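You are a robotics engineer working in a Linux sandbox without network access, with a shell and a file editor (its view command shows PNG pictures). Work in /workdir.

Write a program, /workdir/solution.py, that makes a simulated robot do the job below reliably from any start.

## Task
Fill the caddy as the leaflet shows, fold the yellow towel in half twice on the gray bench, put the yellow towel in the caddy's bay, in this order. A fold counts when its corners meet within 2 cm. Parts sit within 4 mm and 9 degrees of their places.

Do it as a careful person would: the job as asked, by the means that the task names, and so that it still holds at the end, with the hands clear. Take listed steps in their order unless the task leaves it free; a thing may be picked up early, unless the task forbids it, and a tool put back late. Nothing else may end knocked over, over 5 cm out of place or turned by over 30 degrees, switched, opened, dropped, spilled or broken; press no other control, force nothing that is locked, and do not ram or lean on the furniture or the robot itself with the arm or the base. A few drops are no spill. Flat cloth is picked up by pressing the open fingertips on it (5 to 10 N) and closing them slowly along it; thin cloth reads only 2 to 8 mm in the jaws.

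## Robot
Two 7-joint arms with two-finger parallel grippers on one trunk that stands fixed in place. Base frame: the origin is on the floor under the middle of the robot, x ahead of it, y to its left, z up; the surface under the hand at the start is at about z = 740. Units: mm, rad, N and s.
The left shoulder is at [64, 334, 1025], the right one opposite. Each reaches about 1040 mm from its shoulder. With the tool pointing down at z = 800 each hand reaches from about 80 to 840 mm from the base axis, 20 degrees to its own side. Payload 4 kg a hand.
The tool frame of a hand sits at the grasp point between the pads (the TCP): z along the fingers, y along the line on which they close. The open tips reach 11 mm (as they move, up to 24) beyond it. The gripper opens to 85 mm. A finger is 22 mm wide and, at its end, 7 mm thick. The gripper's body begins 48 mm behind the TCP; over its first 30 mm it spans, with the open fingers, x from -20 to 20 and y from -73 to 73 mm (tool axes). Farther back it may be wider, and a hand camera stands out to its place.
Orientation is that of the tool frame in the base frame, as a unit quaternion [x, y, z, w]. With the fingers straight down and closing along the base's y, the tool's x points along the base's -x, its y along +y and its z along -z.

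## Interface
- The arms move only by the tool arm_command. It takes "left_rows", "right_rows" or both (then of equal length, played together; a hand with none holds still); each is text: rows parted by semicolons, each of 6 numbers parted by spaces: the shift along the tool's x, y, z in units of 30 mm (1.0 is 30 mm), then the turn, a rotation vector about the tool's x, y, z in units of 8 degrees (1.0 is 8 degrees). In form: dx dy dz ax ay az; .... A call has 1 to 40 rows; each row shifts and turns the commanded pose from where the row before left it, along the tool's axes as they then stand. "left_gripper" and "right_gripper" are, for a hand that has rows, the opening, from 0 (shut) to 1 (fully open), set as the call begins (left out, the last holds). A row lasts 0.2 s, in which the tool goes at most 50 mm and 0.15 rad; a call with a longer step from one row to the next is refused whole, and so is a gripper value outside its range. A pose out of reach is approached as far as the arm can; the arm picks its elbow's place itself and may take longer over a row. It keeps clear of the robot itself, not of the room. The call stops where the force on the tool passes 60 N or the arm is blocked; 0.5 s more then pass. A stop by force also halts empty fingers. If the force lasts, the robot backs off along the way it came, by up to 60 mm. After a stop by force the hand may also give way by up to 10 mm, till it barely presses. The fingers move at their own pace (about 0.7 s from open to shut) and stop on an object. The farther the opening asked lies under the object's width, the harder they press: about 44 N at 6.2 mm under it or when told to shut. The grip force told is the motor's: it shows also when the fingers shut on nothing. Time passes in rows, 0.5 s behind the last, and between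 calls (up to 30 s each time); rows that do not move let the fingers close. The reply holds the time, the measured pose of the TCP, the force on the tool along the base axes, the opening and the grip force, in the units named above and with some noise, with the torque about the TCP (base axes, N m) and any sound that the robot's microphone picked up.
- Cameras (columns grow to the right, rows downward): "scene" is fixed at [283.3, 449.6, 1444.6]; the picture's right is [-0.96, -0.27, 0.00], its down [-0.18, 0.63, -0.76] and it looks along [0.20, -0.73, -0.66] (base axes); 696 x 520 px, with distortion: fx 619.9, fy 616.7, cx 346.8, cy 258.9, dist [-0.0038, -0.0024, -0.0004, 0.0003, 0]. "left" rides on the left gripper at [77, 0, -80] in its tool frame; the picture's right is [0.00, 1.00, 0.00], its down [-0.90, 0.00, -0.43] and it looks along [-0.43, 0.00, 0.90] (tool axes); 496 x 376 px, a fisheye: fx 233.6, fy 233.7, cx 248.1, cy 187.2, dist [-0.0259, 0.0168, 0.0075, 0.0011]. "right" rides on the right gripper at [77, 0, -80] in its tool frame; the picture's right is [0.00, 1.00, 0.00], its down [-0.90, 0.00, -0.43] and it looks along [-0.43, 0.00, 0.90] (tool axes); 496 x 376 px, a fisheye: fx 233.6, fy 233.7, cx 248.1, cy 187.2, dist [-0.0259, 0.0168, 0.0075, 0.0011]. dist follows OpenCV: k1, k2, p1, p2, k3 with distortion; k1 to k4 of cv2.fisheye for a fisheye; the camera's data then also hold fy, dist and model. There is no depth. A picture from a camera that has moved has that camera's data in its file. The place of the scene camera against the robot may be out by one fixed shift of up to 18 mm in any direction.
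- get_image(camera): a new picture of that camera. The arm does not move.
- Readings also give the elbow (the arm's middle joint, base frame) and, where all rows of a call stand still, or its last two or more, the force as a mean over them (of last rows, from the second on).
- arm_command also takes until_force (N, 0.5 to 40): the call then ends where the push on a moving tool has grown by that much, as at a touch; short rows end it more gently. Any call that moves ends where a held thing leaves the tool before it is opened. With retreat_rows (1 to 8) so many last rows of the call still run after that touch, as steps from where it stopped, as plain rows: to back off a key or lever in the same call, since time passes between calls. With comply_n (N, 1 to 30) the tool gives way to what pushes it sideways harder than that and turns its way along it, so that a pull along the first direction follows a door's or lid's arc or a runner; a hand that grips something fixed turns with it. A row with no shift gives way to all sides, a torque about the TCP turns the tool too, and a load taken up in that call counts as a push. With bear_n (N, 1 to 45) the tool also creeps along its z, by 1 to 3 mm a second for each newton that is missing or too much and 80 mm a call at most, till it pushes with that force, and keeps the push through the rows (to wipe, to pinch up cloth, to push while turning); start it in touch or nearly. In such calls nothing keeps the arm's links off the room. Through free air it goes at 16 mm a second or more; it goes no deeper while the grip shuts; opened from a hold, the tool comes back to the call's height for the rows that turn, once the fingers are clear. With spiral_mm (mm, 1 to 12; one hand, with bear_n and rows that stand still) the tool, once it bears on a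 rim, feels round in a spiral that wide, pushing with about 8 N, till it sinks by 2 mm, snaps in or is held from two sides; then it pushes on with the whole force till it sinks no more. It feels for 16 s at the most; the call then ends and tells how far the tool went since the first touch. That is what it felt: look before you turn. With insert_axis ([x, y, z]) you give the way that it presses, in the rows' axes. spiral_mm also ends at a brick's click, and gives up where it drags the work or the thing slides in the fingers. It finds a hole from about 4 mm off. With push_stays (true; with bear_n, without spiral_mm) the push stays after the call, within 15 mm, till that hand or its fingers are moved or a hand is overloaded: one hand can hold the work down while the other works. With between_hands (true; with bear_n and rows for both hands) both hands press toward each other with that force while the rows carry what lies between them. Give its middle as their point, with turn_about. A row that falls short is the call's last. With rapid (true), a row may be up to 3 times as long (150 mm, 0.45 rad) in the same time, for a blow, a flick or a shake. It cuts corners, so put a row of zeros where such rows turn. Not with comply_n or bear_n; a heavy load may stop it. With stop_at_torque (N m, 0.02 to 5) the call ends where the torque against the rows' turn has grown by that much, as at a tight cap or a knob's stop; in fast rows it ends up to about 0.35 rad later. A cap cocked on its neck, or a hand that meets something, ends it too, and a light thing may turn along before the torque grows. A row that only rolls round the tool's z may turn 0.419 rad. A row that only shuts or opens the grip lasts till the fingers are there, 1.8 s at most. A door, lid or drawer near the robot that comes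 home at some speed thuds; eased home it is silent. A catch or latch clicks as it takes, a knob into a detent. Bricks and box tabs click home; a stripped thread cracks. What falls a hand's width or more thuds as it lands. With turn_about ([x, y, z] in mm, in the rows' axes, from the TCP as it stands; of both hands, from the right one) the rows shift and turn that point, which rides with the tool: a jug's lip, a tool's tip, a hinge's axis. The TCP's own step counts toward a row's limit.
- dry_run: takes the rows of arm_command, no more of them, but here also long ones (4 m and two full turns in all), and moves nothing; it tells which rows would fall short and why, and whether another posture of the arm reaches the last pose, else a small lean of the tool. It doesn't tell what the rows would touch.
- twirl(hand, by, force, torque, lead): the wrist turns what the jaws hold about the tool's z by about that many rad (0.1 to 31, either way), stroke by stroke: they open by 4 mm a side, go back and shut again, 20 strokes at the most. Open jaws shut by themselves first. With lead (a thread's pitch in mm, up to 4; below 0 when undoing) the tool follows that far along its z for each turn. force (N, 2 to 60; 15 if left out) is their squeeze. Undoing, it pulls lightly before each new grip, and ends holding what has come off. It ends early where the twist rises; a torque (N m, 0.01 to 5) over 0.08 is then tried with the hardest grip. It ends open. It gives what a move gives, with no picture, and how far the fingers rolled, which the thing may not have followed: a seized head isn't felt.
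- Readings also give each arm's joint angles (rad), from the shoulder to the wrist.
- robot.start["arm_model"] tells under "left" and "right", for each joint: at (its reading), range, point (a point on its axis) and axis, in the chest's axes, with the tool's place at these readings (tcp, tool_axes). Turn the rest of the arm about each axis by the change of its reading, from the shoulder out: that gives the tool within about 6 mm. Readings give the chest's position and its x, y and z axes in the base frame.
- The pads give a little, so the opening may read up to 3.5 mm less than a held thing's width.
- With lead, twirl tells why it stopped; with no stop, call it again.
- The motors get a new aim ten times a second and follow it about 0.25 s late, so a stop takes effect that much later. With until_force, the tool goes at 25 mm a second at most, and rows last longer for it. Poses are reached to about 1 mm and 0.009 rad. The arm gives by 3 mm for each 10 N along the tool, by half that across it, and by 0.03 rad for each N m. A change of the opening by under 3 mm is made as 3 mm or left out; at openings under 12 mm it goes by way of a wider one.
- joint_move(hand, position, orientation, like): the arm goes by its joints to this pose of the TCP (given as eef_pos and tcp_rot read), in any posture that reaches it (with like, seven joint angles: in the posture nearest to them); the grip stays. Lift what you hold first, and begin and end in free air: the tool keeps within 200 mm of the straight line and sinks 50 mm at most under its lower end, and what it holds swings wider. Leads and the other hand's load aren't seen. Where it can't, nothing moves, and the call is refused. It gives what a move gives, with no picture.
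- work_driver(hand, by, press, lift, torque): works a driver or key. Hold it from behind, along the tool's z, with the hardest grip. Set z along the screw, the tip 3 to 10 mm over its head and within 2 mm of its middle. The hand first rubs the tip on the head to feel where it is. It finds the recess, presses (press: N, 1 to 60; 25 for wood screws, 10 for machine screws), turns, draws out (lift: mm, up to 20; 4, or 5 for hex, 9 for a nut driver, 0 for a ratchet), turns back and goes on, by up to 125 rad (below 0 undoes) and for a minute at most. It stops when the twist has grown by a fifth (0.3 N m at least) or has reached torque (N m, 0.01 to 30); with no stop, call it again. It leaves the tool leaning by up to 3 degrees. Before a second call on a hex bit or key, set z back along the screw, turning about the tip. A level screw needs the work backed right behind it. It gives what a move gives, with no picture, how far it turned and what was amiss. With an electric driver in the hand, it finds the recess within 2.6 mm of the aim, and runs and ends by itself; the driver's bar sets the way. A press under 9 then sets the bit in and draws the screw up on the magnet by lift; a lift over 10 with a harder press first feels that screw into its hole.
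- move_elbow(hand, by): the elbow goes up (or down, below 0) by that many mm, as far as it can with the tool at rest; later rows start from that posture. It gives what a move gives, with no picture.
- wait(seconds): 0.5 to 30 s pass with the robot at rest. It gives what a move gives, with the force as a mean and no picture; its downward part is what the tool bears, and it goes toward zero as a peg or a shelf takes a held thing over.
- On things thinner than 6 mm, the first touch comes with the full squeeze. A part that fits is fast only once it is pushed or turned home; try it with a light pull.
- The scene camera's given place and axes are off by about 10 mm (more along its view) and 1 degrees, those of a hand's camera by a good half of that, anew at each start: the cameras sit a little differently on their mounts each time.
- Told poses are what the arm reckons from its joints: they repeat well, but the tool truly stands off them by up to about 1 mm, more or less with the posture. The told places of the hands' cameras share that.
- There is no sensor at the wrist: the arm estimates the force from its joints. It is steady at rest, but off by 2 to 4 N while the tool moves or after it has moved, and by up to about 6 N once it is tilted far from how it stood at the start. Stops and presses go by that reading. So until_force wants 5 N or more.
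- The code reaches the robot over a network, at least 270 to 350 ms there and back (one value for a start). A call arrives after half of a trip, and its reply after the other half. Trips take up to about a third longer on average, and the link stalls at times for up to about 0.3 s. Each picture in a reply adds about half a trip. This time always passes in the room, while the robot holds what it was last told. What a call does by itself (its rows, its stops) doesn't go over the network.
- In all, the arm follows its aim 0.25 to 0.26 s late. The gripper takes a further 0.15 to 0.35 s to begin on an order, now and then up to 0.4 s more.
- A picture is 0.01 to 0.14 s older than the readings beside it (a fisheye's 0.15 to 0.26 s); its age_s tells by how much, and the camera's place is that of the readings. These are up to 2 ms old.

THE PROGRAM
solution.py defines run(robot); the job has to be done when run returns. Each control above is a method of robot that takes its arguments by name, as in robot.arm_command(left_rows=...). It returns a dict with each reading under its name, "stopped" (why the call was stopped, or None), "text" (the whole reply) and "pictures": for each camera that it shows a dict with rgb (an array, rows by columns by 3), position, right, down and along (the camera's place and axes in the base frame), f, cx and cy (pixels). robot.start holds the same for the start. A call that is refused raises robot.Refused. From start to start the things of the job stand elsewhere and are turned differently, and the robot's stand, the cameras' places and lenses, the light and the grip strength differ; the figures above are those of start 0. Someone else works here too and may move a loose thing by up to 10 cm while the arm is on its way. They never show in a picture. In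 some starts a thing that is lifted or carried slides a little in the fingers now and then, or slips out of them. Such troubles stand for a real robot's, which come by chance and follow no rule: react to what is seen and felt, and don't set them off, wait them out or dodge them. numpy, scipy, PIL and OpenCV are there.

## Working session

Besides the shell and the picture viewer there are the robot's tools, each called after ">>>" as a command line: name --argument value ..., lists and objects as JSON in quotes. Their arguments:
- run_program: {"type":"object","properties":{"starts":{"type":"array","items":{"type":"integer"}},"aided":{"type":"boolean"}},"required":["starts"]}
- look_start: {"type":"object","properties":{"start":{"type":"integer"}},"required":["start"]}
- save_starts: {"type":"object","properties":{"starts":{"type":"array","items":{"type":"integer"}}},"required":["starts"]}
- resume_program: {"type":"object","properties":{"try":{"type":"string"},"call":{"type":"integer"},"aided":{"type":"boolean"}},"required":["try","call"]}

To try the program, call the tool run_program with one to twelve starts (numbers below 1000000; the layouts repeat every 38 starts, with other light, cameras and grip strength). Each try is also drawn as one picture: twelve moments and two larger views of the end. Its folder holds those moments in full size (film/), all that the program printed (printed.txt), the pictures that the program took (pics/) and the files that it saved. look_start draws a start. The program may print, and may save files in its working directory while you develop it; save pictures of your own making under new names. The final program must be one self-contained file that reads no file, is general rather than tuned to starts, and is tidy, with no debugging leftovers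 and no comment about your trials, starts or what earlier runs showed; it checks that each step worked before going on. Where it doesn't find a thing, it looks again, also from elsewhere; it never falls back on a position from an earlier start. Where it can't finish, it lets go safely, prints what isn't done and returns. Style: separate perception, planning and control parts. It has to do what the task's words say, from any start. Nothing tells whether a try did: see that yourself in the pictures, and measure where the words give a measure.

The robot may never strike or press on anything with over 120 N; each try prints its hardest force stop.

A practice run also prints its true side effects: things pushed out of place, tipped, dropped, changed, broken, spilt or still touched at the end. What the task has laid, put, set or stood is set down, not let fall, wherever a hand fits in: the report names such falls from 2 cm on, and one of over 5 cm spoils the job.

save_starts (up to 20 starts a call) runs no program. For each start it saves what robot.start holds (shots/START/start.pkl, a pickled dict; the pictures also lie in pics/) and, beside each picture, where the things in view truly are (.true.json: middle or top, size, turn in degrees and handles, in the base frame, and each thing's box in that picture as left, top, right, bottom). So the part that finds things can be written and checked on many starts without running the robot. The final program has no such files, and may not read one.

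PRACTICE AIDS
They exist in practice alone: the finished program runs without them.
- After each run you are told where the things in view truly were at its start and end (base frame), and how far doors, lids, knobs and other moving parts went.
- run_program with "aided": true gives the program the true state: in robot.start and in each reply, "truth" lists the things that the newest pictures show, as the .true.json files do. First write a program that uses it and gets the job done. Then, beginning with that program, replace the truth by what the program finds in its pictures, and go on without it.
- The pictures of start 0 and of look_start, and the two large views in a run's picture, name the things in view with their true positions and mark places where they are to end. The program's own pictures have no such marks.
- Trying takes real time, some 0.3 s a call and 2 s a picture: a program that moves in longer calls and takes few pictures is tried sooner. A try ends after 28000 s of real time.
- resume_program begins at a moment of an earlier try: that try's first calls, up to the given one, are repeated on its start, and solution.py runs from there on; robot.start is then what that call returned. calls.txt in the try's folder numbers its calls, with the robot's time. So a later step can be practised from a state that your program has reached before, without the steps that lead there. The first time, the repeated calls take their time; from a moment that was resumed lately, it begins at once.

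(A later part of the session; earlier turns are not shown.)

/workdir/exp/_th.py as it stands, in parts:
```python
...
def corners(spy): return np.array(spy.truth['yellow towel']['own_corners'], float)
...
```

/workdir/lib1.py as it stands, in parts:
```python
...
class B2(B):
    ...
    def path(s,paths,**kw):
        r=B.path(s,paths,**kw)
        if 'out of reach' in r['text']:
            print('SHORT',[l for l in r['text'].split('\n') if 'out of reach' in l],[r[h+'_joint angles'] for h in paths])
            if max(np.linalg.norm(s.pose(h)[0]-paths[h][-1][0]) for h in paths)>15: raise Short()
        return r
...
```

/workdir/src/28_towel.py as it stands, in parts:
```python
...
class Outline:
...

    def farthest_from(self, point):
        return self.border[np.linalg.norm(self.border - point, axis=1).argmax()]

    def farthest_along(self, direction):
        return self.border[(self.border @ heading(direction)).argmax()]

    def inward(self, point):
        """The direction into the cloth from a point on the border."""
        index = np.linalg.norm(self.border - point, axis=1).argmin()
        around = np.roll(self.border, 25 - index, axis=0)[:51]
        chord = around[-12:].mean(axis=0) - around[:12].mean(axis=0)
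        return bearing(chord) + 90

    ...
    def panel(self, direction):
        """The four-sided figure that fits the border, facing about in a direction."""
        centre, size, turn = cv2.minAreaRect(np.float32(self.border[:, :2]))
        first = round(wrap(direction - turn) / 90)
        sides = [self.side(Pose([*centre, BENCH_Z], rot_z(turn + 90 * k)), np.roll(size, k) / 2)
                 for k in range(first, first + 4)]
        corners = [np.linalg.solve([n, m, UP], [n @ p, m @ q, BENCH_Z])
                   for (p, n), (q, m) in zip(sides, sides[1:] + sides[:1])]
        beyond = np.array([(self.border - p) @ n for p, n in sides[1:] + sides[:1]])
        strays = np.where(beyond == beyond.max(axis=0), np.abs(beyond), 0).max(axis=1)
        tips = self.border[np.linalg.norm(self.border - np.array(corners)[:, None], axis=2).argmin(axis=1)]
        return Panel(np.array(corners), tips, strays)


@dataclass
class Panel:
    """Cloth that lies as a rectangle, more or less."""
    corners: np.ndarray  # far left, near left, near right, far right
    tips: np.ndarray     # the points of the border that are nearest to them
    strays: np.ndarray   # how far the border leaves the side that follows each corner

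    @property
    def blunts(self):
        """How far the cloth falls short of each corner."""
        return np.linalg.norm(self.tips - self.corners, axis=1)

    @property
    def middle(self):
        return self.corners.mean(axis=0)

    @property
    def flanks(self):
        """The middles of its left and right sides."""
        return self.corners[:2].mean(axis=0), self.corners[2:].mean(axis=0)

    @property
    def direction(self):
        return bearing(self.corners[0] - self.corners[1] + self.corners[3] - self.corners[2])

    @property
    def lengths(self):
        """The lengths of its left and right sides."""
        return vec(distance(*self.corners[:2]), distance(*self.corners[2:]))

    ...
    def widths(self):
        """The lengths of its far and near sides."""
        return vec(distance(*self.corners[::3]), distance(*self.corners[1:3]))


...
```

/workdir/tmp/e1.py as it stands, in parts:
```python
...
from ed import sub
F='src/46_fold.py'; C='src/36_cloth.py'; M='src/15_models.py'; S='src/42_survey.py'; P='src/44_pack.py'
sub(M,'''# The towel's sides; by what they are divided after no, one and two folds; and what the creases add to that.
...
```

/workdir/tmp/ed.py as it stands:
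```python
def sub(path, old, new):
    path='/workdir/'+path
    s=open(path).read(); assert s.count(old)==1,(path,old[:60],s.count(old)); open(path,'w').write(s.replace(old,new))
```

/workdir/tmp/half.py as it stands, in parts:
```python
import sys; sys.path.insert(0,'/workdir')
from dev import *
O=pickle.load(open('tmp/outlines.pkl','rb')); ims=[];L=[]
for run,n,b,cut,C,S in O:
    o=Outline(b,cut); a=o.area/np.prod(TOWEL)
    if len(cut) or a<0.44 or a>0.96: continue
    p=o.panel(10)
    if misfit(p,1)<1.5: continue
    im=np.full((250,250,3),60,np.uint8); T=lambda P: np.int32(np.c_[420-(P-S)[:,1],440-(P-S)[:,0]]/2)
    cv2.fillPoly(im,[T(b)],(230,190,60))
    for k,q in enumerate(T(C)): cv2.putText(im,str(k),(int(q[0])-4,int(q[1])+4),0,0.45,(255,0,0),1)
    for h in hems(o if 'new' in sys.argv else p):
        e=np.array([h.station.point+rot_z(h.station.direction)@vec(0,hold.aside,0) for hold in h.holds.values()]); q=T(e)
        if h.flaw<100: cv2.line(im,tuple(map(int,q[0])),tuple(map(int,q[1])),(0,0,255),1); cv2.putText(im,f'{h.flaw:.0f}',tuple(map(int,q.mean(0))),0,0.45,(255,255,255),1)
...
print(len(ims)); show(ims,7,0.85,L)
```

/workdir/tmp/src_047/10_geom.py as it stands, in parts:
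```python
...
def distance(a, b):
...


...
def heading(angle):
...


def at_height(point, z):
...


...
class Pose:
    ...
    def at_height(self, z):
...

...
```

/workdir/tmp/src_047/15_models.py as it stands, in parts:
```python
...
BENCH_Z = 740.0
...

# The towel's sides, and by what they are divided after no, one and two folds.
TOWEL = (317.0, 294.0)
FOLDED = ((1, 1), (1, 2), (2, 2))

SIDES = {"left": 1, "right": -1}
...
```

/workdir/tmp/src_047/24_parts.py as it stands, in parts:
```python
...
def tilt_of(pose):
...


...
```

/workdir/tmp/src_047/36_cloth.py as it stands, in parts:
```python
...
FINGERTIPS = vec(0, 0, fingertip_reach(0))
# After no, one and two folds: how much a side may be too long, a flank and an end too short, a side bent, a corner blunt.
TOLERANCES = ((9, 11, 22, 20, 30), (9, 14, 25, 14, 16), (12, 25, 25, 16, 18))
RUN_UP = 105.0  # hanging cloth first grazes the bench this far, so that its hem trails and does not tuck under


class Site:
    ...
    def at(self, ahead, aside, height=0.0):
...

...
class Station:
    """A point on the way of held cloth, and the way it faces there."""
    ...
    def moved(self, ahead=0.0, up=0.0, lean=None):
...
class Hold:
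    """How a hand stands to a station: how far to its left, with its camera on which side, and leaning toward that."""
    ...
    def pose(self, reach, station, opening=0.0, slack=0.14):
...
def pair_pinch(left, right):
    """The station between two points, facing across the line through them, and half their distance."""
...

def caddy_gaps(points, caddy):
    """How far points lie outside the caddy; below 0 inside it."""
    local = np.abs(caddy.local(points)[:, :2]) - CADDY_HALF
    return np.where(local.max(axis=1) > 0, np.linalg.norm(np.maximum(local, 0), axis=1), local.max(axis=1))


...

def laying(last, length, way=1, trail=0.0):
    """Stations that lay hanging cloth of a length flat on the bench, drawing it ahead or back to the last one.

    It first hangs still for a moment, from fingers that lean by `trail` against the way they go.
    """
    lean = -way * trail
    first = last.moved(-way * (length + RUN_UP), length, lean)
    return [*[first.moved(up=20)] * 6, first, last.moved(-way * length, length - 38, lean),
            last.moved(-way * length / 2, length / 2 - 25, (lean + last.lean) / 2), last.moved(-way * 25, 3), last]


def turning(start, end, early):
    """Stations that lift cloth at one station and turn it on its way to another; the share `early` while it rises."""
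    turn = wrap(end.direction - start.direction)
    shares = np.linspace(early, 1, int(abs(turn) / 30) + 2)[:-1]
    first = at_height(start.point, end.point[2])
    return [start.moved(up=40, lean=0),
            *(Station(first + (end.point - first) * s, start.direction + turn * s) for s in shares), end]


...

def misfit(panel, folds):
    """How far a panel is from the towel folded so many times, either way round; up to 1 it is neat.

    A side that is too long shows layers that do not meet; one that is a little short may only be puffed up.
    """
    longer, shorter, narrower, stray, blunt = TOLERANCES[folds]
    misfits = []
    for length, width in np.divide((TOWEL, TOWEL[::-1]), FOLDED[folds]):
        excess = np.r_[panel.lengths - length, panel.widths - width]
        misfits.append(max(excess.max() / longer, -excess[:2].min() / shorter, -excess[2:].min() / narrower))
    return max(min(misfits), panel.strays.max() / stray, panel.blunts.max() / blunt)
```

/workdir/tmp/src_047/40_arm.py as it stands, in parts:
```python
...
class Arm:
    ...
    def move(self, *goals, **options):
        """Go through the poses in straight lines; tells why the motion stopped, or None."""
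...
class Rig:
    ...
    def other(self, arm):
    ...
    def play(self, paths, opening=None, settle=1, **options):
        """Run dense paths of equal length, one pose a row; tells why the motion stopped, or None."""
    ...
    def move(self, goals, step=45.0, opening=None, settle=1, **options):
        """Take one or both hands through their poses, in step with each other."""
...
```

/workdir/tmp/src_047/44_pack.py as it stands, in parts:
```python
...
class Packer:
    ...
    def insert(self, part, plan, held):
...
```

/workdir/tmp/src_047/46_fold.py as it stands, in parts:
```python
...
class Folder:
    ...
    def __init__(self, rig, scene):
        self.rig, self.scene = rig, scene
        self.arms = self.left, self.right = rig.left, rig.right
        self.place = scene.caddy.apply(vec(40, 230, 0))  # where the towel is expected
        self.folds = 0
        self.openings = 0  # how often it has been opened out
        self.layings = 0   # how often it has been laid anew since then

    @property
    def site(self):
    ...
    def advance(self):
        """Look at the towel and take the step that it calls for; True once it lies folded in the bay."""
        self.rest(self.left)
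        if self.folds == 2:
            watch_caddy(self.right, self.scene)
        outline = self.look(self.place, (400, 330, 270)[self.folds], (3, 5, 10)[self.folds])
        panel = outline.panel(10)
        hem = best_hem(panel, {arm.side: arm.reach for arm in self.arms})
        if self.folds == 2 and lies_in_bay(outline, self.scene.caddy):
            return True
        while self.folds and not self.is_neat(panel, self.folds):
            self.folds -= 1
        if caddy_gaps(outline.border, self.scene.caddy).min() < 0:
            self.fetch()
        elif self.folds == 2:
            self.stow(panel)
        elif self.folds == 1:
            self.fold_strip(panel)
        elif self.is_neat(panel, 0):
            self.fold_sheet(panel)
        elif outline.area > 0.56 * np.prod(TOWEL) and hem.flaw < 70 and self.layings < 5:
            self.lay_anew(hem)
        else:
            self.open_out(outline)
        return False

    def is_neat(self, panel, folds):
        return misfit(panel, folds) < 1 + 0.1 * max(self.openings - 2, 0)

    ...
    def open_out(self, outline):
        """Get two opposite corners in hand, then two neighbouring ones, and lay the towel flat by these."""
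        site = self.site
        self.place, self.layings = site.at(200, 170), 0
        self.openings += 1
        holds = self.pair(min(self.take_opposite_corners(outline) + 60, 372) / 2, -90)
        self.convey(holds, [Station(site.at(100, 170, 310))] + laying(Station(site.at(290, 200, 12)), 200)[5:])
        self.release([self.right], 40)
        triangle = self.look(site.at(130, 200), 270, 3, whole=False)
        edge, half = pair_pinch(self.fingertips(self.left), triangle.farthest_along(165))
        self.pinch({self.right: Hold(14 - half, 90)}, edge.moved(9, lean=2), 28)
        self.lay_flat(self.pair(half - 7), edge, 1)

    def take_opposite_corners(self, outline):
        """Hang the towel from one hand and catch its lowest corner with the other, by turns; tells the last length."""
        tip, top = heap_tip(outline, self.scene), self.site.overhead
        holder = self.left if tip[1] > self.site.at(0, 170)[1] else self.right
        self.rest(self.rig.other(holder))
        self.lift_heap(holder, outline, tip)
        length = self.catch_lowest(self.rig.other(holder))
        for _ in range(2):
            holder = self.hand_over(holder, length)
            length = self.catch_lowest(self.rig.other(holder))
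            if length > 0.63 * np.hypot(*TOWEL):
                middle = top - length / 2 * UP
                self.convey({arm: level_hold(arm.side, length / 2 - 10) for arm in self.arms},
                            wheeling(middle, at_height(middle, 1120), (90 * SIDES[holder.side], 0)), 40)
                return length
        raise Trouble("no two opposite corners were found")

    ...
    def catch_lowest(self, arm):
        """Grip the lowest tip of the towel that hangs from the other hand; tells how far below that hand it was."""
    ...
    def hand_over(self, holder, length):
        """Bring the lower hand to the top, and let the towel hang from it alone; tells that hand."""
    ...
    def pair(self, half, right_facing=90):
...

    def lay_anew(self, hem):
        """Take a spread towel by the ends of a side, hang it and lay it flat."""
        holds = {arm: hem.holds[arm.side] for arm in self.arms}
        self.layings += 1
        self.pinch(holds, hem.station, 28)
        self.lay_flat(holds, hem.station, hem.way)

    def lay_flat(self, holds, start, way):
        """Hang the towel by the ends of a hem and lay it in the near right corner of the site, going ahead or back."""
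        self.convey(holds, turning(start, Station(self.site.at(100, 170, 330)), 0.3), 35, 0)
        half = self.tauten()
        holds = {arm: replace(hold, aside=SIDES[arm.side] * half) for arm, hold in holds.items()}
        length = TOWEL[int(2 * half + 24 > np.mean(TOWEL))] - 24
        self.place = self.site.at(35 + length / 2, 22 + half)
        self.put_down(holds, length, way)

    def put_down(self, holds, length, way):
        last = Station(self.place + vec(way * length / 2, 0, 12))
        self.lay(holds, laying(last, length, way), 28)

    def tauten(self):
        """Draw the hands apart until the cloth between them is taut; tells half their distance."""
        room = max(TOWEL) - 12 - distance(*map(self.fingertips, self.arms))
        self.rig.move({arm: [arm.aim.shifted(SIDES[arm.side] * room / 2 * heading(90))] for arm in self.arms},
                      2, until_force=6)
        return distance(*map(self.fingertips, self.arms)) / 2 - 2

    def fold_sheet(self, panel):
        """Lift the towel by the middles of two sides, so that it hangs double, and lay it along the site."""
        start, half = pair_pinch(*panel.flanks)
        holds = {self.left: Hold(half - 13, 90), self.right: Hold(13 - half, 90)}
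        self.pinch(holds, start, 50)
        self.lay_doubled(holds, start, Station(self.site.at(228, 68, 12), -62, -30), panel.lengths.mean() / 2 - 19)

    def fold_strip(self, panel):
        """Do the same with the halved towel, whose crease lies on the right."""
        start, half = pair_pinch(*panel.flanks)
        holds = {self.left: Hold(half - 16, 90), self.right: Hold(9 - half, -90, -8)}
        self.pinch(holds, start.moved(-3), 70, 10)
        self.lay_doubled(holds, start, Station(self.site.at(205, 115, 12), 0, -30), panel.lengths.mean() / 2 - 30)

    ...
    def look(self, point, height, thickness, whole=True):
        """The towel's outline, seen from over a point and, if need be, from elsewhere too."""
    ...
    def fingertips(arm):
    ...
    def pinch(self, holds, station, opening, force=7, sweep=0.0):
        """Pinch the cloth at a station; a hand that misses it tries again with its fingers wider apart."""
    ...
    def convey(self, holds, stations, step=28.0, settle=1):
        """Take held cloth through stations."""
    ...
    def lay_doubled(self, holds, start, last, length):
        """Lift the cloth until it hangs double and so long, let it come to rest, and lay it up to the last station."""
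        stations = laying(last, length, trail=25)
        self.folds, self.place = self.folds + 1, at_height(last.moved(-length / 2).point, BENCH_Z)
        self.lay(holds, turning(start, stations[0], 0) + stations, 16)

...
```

```bash
cd /workdir && python3 - <<'E'
import sys,re; sys.path.insert(0,'tmp')
from ed import sub
p='src/36_cloth.py'; s=open(p).read()
a=s.index('@dataclass\nclass Hem:'); b=s.index('def caddy_gaps')
s=s[:a]+'''@dataclass
class Hem:
    """A side of a spread towel: how little it looks like a true edge, and how to take it."""
    flaw: float
    station: Station
    holds: dict


def hems(outline):
    """Its near and its right side, each between the tips that stick out farthest toward its ends."""
    for ends, facing, doubt in (((135, -140), 90, 0), ((-140, -45), -90, 8)):
        tips = [outline.farthest_along(direction) for direction in ends]
        edge, half = pair_pinch(*tips)
        bend = np.abs((outline.stretch(*tips) - edge.point) @ heading(edge.direction)).max()
        flaw = np.abs(np.subtract(TOWEL, 2 * half + 3)).min() + bend + doubt
        holds = {side: Hold(sign * (half - 12), facing) for side, sign in SIDES.items()}
        yield Hem(flaw, edge.moved(HEM_PINCH / 2 - 5, lean=2), holds)


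def best_hem(outline, reaches):
    """The soundest side that both hands can take with their fingers well upright."""
    def cost(hem):
        poses = [hem.holds[side].pose(reach, hem.station) for side, reach in reaches.items()]
        return hem.flaw + 1.5 * max(180 - tilt_of(pose) for pose in poses)

    return min(hems(outline), key=cost)


'''+s[b:]
a=s.index('def laying('); b=s.index('def turning(')
s=s[:a]+'''def laying(last, length, trail=0.0):
    """Stations that lay hanging cloth of about a length flat on the bench, drawing it up to the last one.

    It first hangs still for a moment, from fingers that lean back by `trail`.
    """
    first = last.moved(-length - RUN_UP, length + 18, -trail)
    return [*[first.moved(up=15)] * 6, first, last.moved(-length, length - 38, -trail),
            last.moved(-length / 2, length / 2 - 25, (last.lean - trail) / 2), last.moved(-25, 3), last]


'''+s[b:]
a=s.index('def misfit(')
s=s[:a]+'''def sheet_size(panel):
    """The towel's length and width, the way round that it lies."""
    return TOWEL if panel.lengths.mean() > panel.widths.mean() else TOWEL[::-1]


def misfit(panel, sheet, folds):
    """How far a panel is from a sheet folded so many times, turned a quarter each time; up to 1 it is neat.

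    A side that is too long shows layers that do not meet; one that is a little short may only be puffed up.
    """
    longer, shorter, stray, blunt = TOLERANCES[folds]
    length, width = (sheet, (sheet[1], sheet[0] / 2), (sheet[1] / 2, sheet[0] / 2))[folds]
    excess = np.r_[panel.lengths - length, panel.widths - width]
    return max(excess.max() / longer, -excess.min() / shorter, panel.strays.max() / stray, panel.blunts.max() / blunt)


'''
s=s.replace('''# After no, one and two folds: how much a side may be too long, a flank and an end too short, a side bent, a corner blunt.
TOLERANCES = ((9, 11, 22, 20, 30), (9, 14, 25, 14, 16), (12, 25, 25, 16, 18))
RUN_UP = 105.0  # hanging cloth first grazes the bench this far, so that its hem trails and does not tuck under
''','''# After no, one and two folds: by how much a side may be too long, too short or bent, and a corner blunt.
TOLERANCES = ((9, 12, 9.5, 11.5), (9, 22, 10, 11), (9, 22, 11, 14))
RUN_UP = 125.0    # hanging cloth first grazes the bench this far, so that its hem trails and does not tuck under
HEM_PINCH = 38.0  # the opening with which a hem is pinched
''')
s=s.replace('''@dataclass
class Hem:''','''def middle_pinch(panel):
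    """The station in the middle of a panel, facing along it, and half its width there."""
    return Station(panel.middle, panel.direction), panel.widths.mean() / 2


@dataclass
class Hem:''')
open(p,'w').write(s)

p='src/28_towel.py'
sub(p,'''    def inward(self, point):
        """The direction into the cloth from a point on the border."""
        index = np.linalg.norm(self.border - point, axis=1).argmin()
        around = np.roll(self.border, 25 - index, axis=0)[:51]
''','''    def index(self, point):
        return np.linalg.norm(self.border - point, axis=1).argmin()

    def stretch(self, start, end):
        """The border's points from one of them to another, the shorter way round."""
        first, last = sorted((self.index(start), self.index(end)))
        return min(self.border[first:last + 1], np.vstack([self.border[last:], self.border[:first + 1]]), key=len)

    def inward(self, point):
        """The direction into the cloth from a point on the border."""
        around = np.roll(self.border, 25 - self.index(point), axis=0)[:51]
''')
sub(p,'''        tips = self.border[np.linalg.norm(self.border - np.array(corners)[:, None], axis=2).argmin(axis=1)]
        return Panel(np.array(corners), tips, strays)''','''        blunts = [distance(corner, self.border[self.index(corner)]) for corner in corners]
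        return Panel(np.array(corners), strays, np.array(blunts))''')
sub(p,'''    tips: np.ndarray     # the points of the border that are nearest to them
    strays: np.ndarray   # how far the border leaves the side that follows each corner

    @property
    def blunts(self):
        """How far the cloth falls short of each corner."""
        return np.linalg.norm(self.tips - self.corners, axis=1)
''','''    strays: np.ndarray   # how far the border leaves the side that follows each corner
    blunts: np.ndarray   # how far the cloth falls short of each corner
''')
sub(p,'''    @property
    def flanks(self):
        """The middles of its left and right sides."""
        return self.corners[:2].mean(axis=0), self.corners[2:].mean(axis=0)

''','')
sub(p,'''    def farthest_from(self, point):
        return self.border[np.linalg.norm(self.border - point, axis=1).argmax()]

''','')
sub('src/15_models.py','''# The towel's sides, and by what they are divided after no, one and two folds.
TOWEL = (317.0, 294.0)
FOLDED = ((1, 1), (1, 2), (2, 2))
''','''TOWEL = (317.0, 294.0)
''')

p='src/46_fold.py'
sub(p,'''        self.folds = 0
        self.openings = 0  # how often it has been opened out
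        self.layings = 0   # how often it has been laid anew since then
''','''        self.sheet = TOWEL  # its length and width, the way round that it last lay flat
        self.folds = 0
        self.openings = 0   # how often it has been opened out
        self.layings = 0    # how often it may still be laid anew before it is opened out again
''')
sub(p,'''        hem = best_hem(panel, {arm.side: arm.reach for arm in self.arms})
''','''        hem = best_hem(outline, {arm.side: arm.reach for arm in self.arms})
''')
sub(p,"elif outline.area > 0.56 * np.prod(TOWEL) and hem.flaw < 70 and self.layings < 5:","elif self.layings and outline.area > 0.5 * np.prod(TOWEL) and hem.flaw < 70:")
sub(p,"        return misfit(panel, folds) < 1 + 0.1 * max(self.openings - 2, 0)","        return misfit(panel, self.sheet if folds else sheet_size(panel), folds) < 1 + 0.1 * max(self.openings - 2, 0)")
sub(p,'''        self.folds = 0
        outline = self.look(self.place, 380, 15)''','''        self.folds = self.layings = 0
        outline = self.look(self.place, 380, 15)''')
sub(p,"self.place, self.layings = site.at(200, 170), 0","self.place = site.at(200, 170)")
sub(p,"[Station(site.at(100, 170, 310))] + laying(Station(site.at(290, 200, 12)), 200)[5:])","[Station(site.at(100, 170, 310))] + laying(Station(site.at(290, 200, 12)), 200)[6:])")
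sub(p,'''        self.lay_flat(self.pair(half - 7), edge, 1)
''','''        self.lay_flat(self.pair(half - 7), edge)
        self.layings = 4
''')
sub(p,'''        for _ in range(2):
            holder = self.hand_over(holder, length)
            length = self.catch_lowest(self.rig.other(holder))
            if length > 0.63 * np.hypot(*TOWEL):''','''        for turn in range(4):
            sure = turn > 0 or self.openings == 1
            holder = self.hand_over(holder, length)
            length = self.catch_lowest(self.rig.other(holder))
            if sure and length > 0.63 * np.hypot(*TOWEL):''')
s=open(p).read()
a=s.index('    def lay_anew('); b=s.index('    def tauten(')
s=s[:a]+'''    def lay_anew(self, hem):
        """Take a spread towel by the ends of a side, hang it and lay it flat."""
        holds = {arm: hem.holds[arm.side] for arm in self.arms}
        self.layings -= 1
        self.pinch(holds, hem.station, HEM_PINCH)
        self.lay_flat(holds, hem.station)

    def lay_flat(self, holds, start):
        """Hang the towel by the ends of a hem, lay it in the near right corner of the site and smooth that hem."""
        self.convey(holds, turning(start, Station(self.site.at(100, 170, 335)), 0.3), 35, 0)
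        half = self.tauten()
        holds = {arm: replace(hold, aside=SIDES[arm.side] * half) for arm, hold in holds.items()}
        last = Station(self.site.at(315, 22 + half, 12))
        self.place = self.site.at(180, 22 + half)
        self.convey(holds, laying(last, 272))
        self.wipe(holds, last)

    def wipe(self, holds, station):
        """Let go of a hem and brush it out flat with the fingertips."""
        self.rig.play({arm: [arm.aim] for arm in holds}, 28, 0)
        stroke = station.moved(up=-8), station.moved(55, -8), station.moved(45, 80)
        self.rig.move({arm: [replace(hold, aside=hold.aside + SIDES[arm.side] * out).pose(arm.reach, point, 28, 0.05)
                             for point, out in zip(stroke, (0, 8, 8))] for arm, hold in holds.items()}, 15, settle=0)

'''+s[b:]
s=s.replace('''        start, half = pair_pinch(*panel.flanks)
        holds = {self.left: Hold(half - 13, 90), self.right: Hold(13 - half, 90)}
        self.pinch(holds, start, 50)
''','''        start, half = middle_pinch(panel)
        holds = {self.left: Hold(half - 13, 90), self.right: Hold(13 - half, 90)}
        self.sheet = sheet_size(panel)
        self.pinch(holds, start.moved(-3), 50)
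''')
s=s.replace('''        start, half = pair_pinch(*panel.flanks)
        holds = {self.left: Hold(half - 16''','''        start, half = middle_pinch(panel)
        holds = {self.left: Hold(half - 16''')
s=s.replace("self.pinch(holds, start.moved(-3), 70, 10)","self.pinch(holds, start.moved(-4), 70, 10)")
s=s.replace('''        stations = laying(last, length, trail=25)
        self.folds, self.place = self.folds + 1, at_height(last.moved(-length / 2).point, BENCH_Z)
''','''        stations = laying(last, length, 25)
        self.folds, self.layings = self.folds + 1, 0
        self.place = at_height(last.moved(-length / 2).point, BENCH_Z)
''')
open(p,'w').write(s)
E
grep -n 'farthest_from\|flanks\|\.tips\|FOLDED' src/*.py; sed -i 's/hems(o if .new. in sys.argv else p)/hems(o)/; s/if misfit(p,1)<1.5: continue/if a>0.9: continue/' tmp/half.py; python3 tmp/half.py
```

```text
55
```

View /workdir/tmp/m.png

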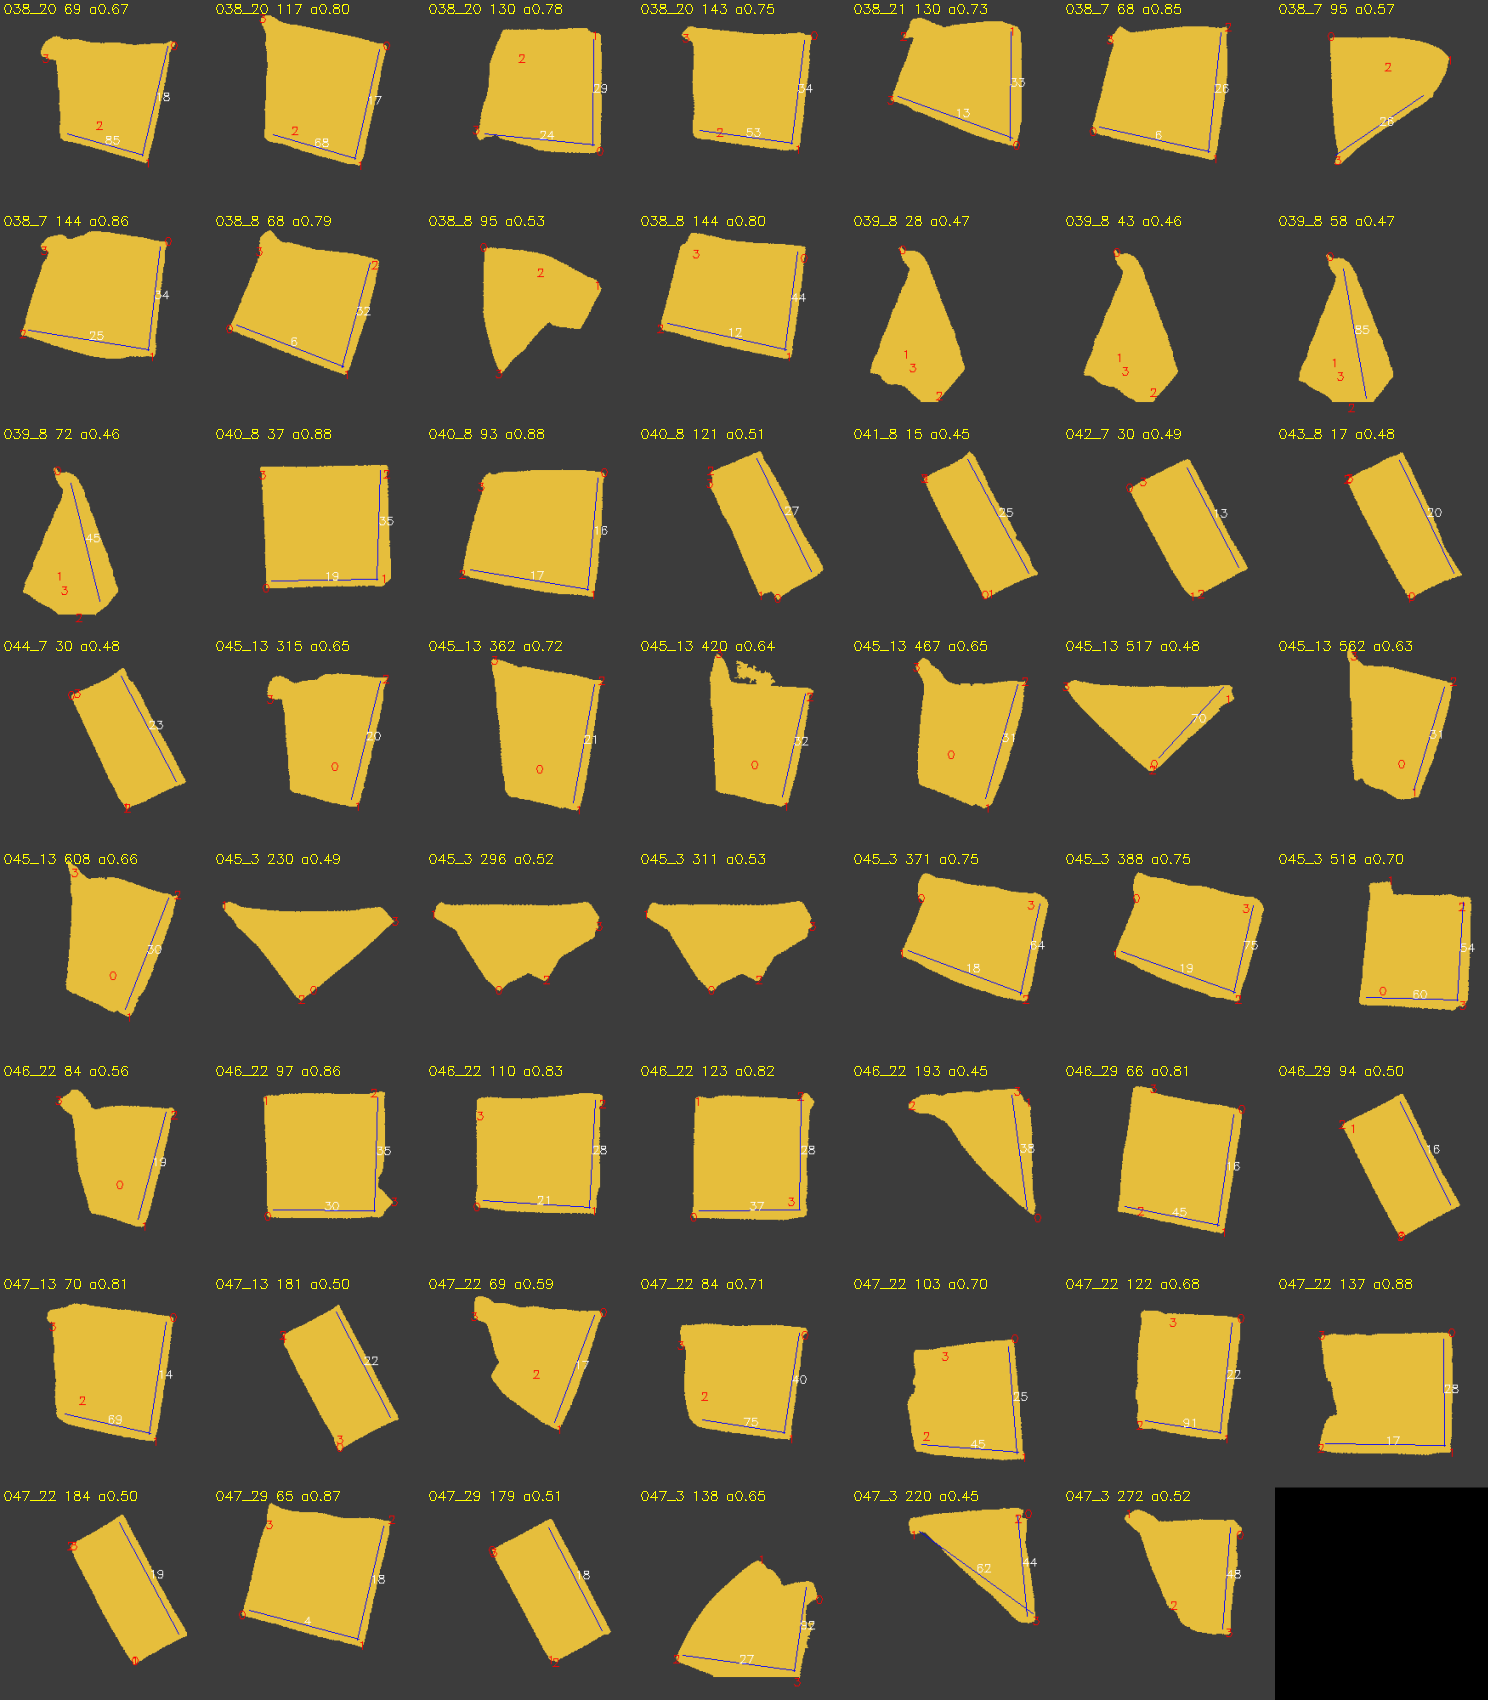

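```bash
cd /workdir && cat build.sh && ls src exp && wc -l src/*.py && cat exp/_th.py && cat exp/tw.py && cat exp/full.py && cat exp/_fh.py
```

```text
#!/bin/bash
# build.sh [experiment...]: concatenate the sources into solution.py
cd /workdir
if [ -n "$1" ]; then cat $(ls src/[0-8]*.py) src/90_dev.py $(for e in "$@"; do echo exp/$e.py; done) > solution.py; else cat $(ls src/[0-8]*.py) > solution.py; fi
python3 -m py_compile solution.py && wc -l solution.py
python3 tmp/names.py
exp:
_fh.py
_par.py
_th.py
_tw.py
data1.py
fill.py
full.py
lab1.py
prof.py
steps.py
t1.py
t10.py
t11.py
t2.py
t3.py
t4.py
t5.py
t6.py
t7.py
t8.py
t9.py
tr.py
tw.py

src:
00_head.py
10_geom.py
15_models.py
20_view.py
22_furniture.py
24_parts.py
26_scene.py
28_towel.py
30_kin.py
32_room.py
34_grips.py
36_cloth.py
40_arm.py
42_survey.py
44_pack.py
46_fold.py
50_job.py
90_dev.py
    11 src/00_head.py
   110 src/10_geom.py
   150 src/15_models.py
   179 src/20_view.py
   235 src/22_furniture.py
   293 src/24_parts.py
   190 src/26_scene.py
   160 src/28_towel.py
   106 src/30_kin.py
    98 src/32_room.py
   195 src/34_grips.py
   213 src/36_cloth.py
   158 src/40_arm.py
   124 src/42_survey.py
   181 src/44_pack.py
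   324 src/46_fold.py
    33 src/50_job.py
    39 src/90_dev.py
  2799 total
def print(*a): log('!!', *a); builtins.print(*a)
def corners(spy): return np.array(spy.truth['yellow towel']['own_corners'], float)
def spread(spy):
    C = corners(spy); return round(max(distance(a, b) for a in C for b in C))
def I(a): return str(np.round(a).astype(int).tolist()).replace(', ', ',')
class Enough(Exception): pass
def towel_hook(spy, limit=99, until=9999):
    count = [0]
    def before(name):
        f = getattr(Folder, name)
        def g(self, *a, **k):
            count[0] += 1
            if count[0] > limit or spy.last['time'] > until: raise Enough()
            log('!! STEP', name, f'#{spy.n} t{spy.last["time"]}'); return f(self, *a, **k)
        setattr(Folder, name, g)
    for n in ('fetch', 'open_out', 'lay_anew', 'fold_sheet', 'fold_strip', 'stow'): before(n)
    def looked(self, o, *a, **k):
        sc = self.scene
        pickle.dump(dict(bench=sc.bench, frames=[(f.p, f.R) for f in (sc.caddy, sc.board, sc.leaflet)], mount=self.right.mount), open('scene.pkl', 'wb'))
        if 'yellow towel' not in spy.truth: return
        C = corners(spy); p = o.panel(10)
        if misfit(p, self.folds) < 4:
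            F = Pose(p.middle, rot_z(p.direction)); L = F.local(C)
            pairs = sorted(distance(a, b) for a, b in itertools.combinations(C, 2))
            log(f'!!   panel#{spy.n} f{self.folds} m{misfit(p, self.folds):.2f}', I(p.middle[:2]), round(p.direction), 'L', p.lengths, 'W', p.widths, 'stray', I(p.strays), 'blunt', I(p.blunts), 'C', I(L), I([pairs[:4], pairs[:2], pairs[-1:]][self.folds]))
        else: log(f'!!   look#{spy.n}', f'area {o.area / np.prod(TOWEL):.2f}', 'cut', len(o.cut), 'flaws', I([h.flaw for h in hems(p)]), 'C', I(C - self.site.corner))
    wrapm(Folder, 'look', looked)
    def pinched(self, r, holds, station, *a, **k):
        if 'yellow towel' not in spy.truth: return
        C = corners(spy)
        log('!!   pinch', *[f"{arm.side[0]} w{arm.width} at{I(self.fingertips(arm)[:2] - self.site.corner[:2])} corner {min(distance(c, arm.pose.apply(FINGERTIPS)) for c in C):.0f}" for arm in holds])
    wrapm(Folder, 'pinch', pinched)
    wrapm(Folder, 'gather', lambda self, r, poses, op, *a: all(self.has_cloth(arm) for arm in poses) or log(f'!!   MISS#{spy.n} op{op}', *[f'{arm.side[0]} w{arm.width} lean{180 - tilt_of(arm.pose):.0f}' for arm in poses]))
    def caught(self, r, arm):
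        C = corners(spy); k = np.argmin([distance(c, arm.pose.p) for c in C])
        log(f'!!   caught {arm.side[0]} w{arm.width} L{r:.0f} corner{k}', I(arm.pose.local(C[k])), 'z', I(C[:, 2]))
    wrapm(Folder, 'catch_lowest', caught)
    f = hanging_tip
    def tip(views, top, bite):
        t = f(views, top, bite); C = corners(spy); log('!!   tip', None if t is None else I(t - top), 'true', I(C[C[:, 2].argmin()] - top)); return t
    globals()['hanging_tip'] = tip
def load_scene(rig, run):
    d = pickle.load(open(f'/workdir/runs/{run}/scene.pkl', 'rb')); rig.right.mount = d['mount']
    return Scene(d['bench'], *[Pose(*f) for f in d['frames']])
def run(robot):
    spy = Spy(robot); rig = Rig(spy); towel_hook(spy, 10, 450)
    try:
        scene, views = survey(rig); folder = Folder(rig, scene)
        calibrate_camera(rig.right, scene, views); scene.bench = find_bench(views); log('> mount', rig.right.mount.round(2).tolist())
        folder.fold_and_stow(); print('DONE', spread(spy), I(scene.caddy.local(corners(spy))))
    except (Trouble, Enough) as t: print('FAILED', t)
job = run
def run(robot):
    spy = Spy(robot); hook(spy); towel_hook(spy, 14, 1300)
    wrapm(Packer, 'fill', lambda s, r: log(f'!! FILLED #{spy.n} t{spy.last["time"]}'))
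    try: job(spy)
    except Enough: print('ENOUGH')
    log('!! END spread', spread(spy), f't{spy.last["time"]}')
def hook(spy):
    def err(part, pose):
        t = spy.truth.get(part.name)
        return f"err{pose.apply(part.middle) - t['centre']} tilt {tilt_of(pose):.1f}/{t['tilt']}" + (f" yaw {wrap(pose.yaw - t['yaw'] - 90, 90):.1f}" if part.turns else '') if t else ''
    def found(tag):
        def after(sc, r, part, *a, **k):
            f = sc.parts.get(part); log('>', tag, part.name, r, f and f'{f.likeness:.2f} ' + err(part, f.pose))
        return after
    for n in ('confirm', 'confirm_in_hole', 'seek'): wrapm(Scene, n, found(n))
    wrapm(Scene, 'finding_in_hole', lambda sc, r, part, v: log('> inhole', part.name, f'{r.likeness:.2f}', err(part, r.pose)))
    wrapm(Scene, 'held_pose', lambda sc, r, part, view, exp: log('> held', 'slid' if distance(r.p, exp.p) > 0.01 else 'same', r.p - exp.p, f'L{likeness(sc.sights(part, [view], view.tool.p), view.tool @ r):.2f}', err(part, view.tool @ r)))
    def cad(sc, r, *a):
        t = spy.truth['green caddy']; log('> caddy', r, np.round(sc.caddy.p[:2], 2).tolist(), f'{sc.caddy.yaw:.2f}', t['centre'], t['yaw'] + 90)
    wrapm(Scene, 'confirm_caddy', cad)
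    f = Packer.feel_into_hole
    def lower(self, part, place):
        r = f(self, part, place); log('> lowered', r, self.arm.pose.p - place.p); return r
    Packer.feel_into_hole = lower
    g = Packer.pick
    def pick(self, part, plan):
        fl = lambda P: f"{wrap(bearing(P.R[:,1])+90):.0f}/{np.degrees(np.arcsin(P.R[2,0])):.0f}"
        log('>> PLAN', part.name, f'{plan.cost:.1f}', (plan.start @ plan.grip.tool).p, fl(plan.start @ plan.grip.tool), '->', (plan.target @ plan.grip.tool).p, fl(plan.target @ plan.grip.tool), plan.grip.opening)
        return g(self, part, plan)
    Packer.pick = pick
```

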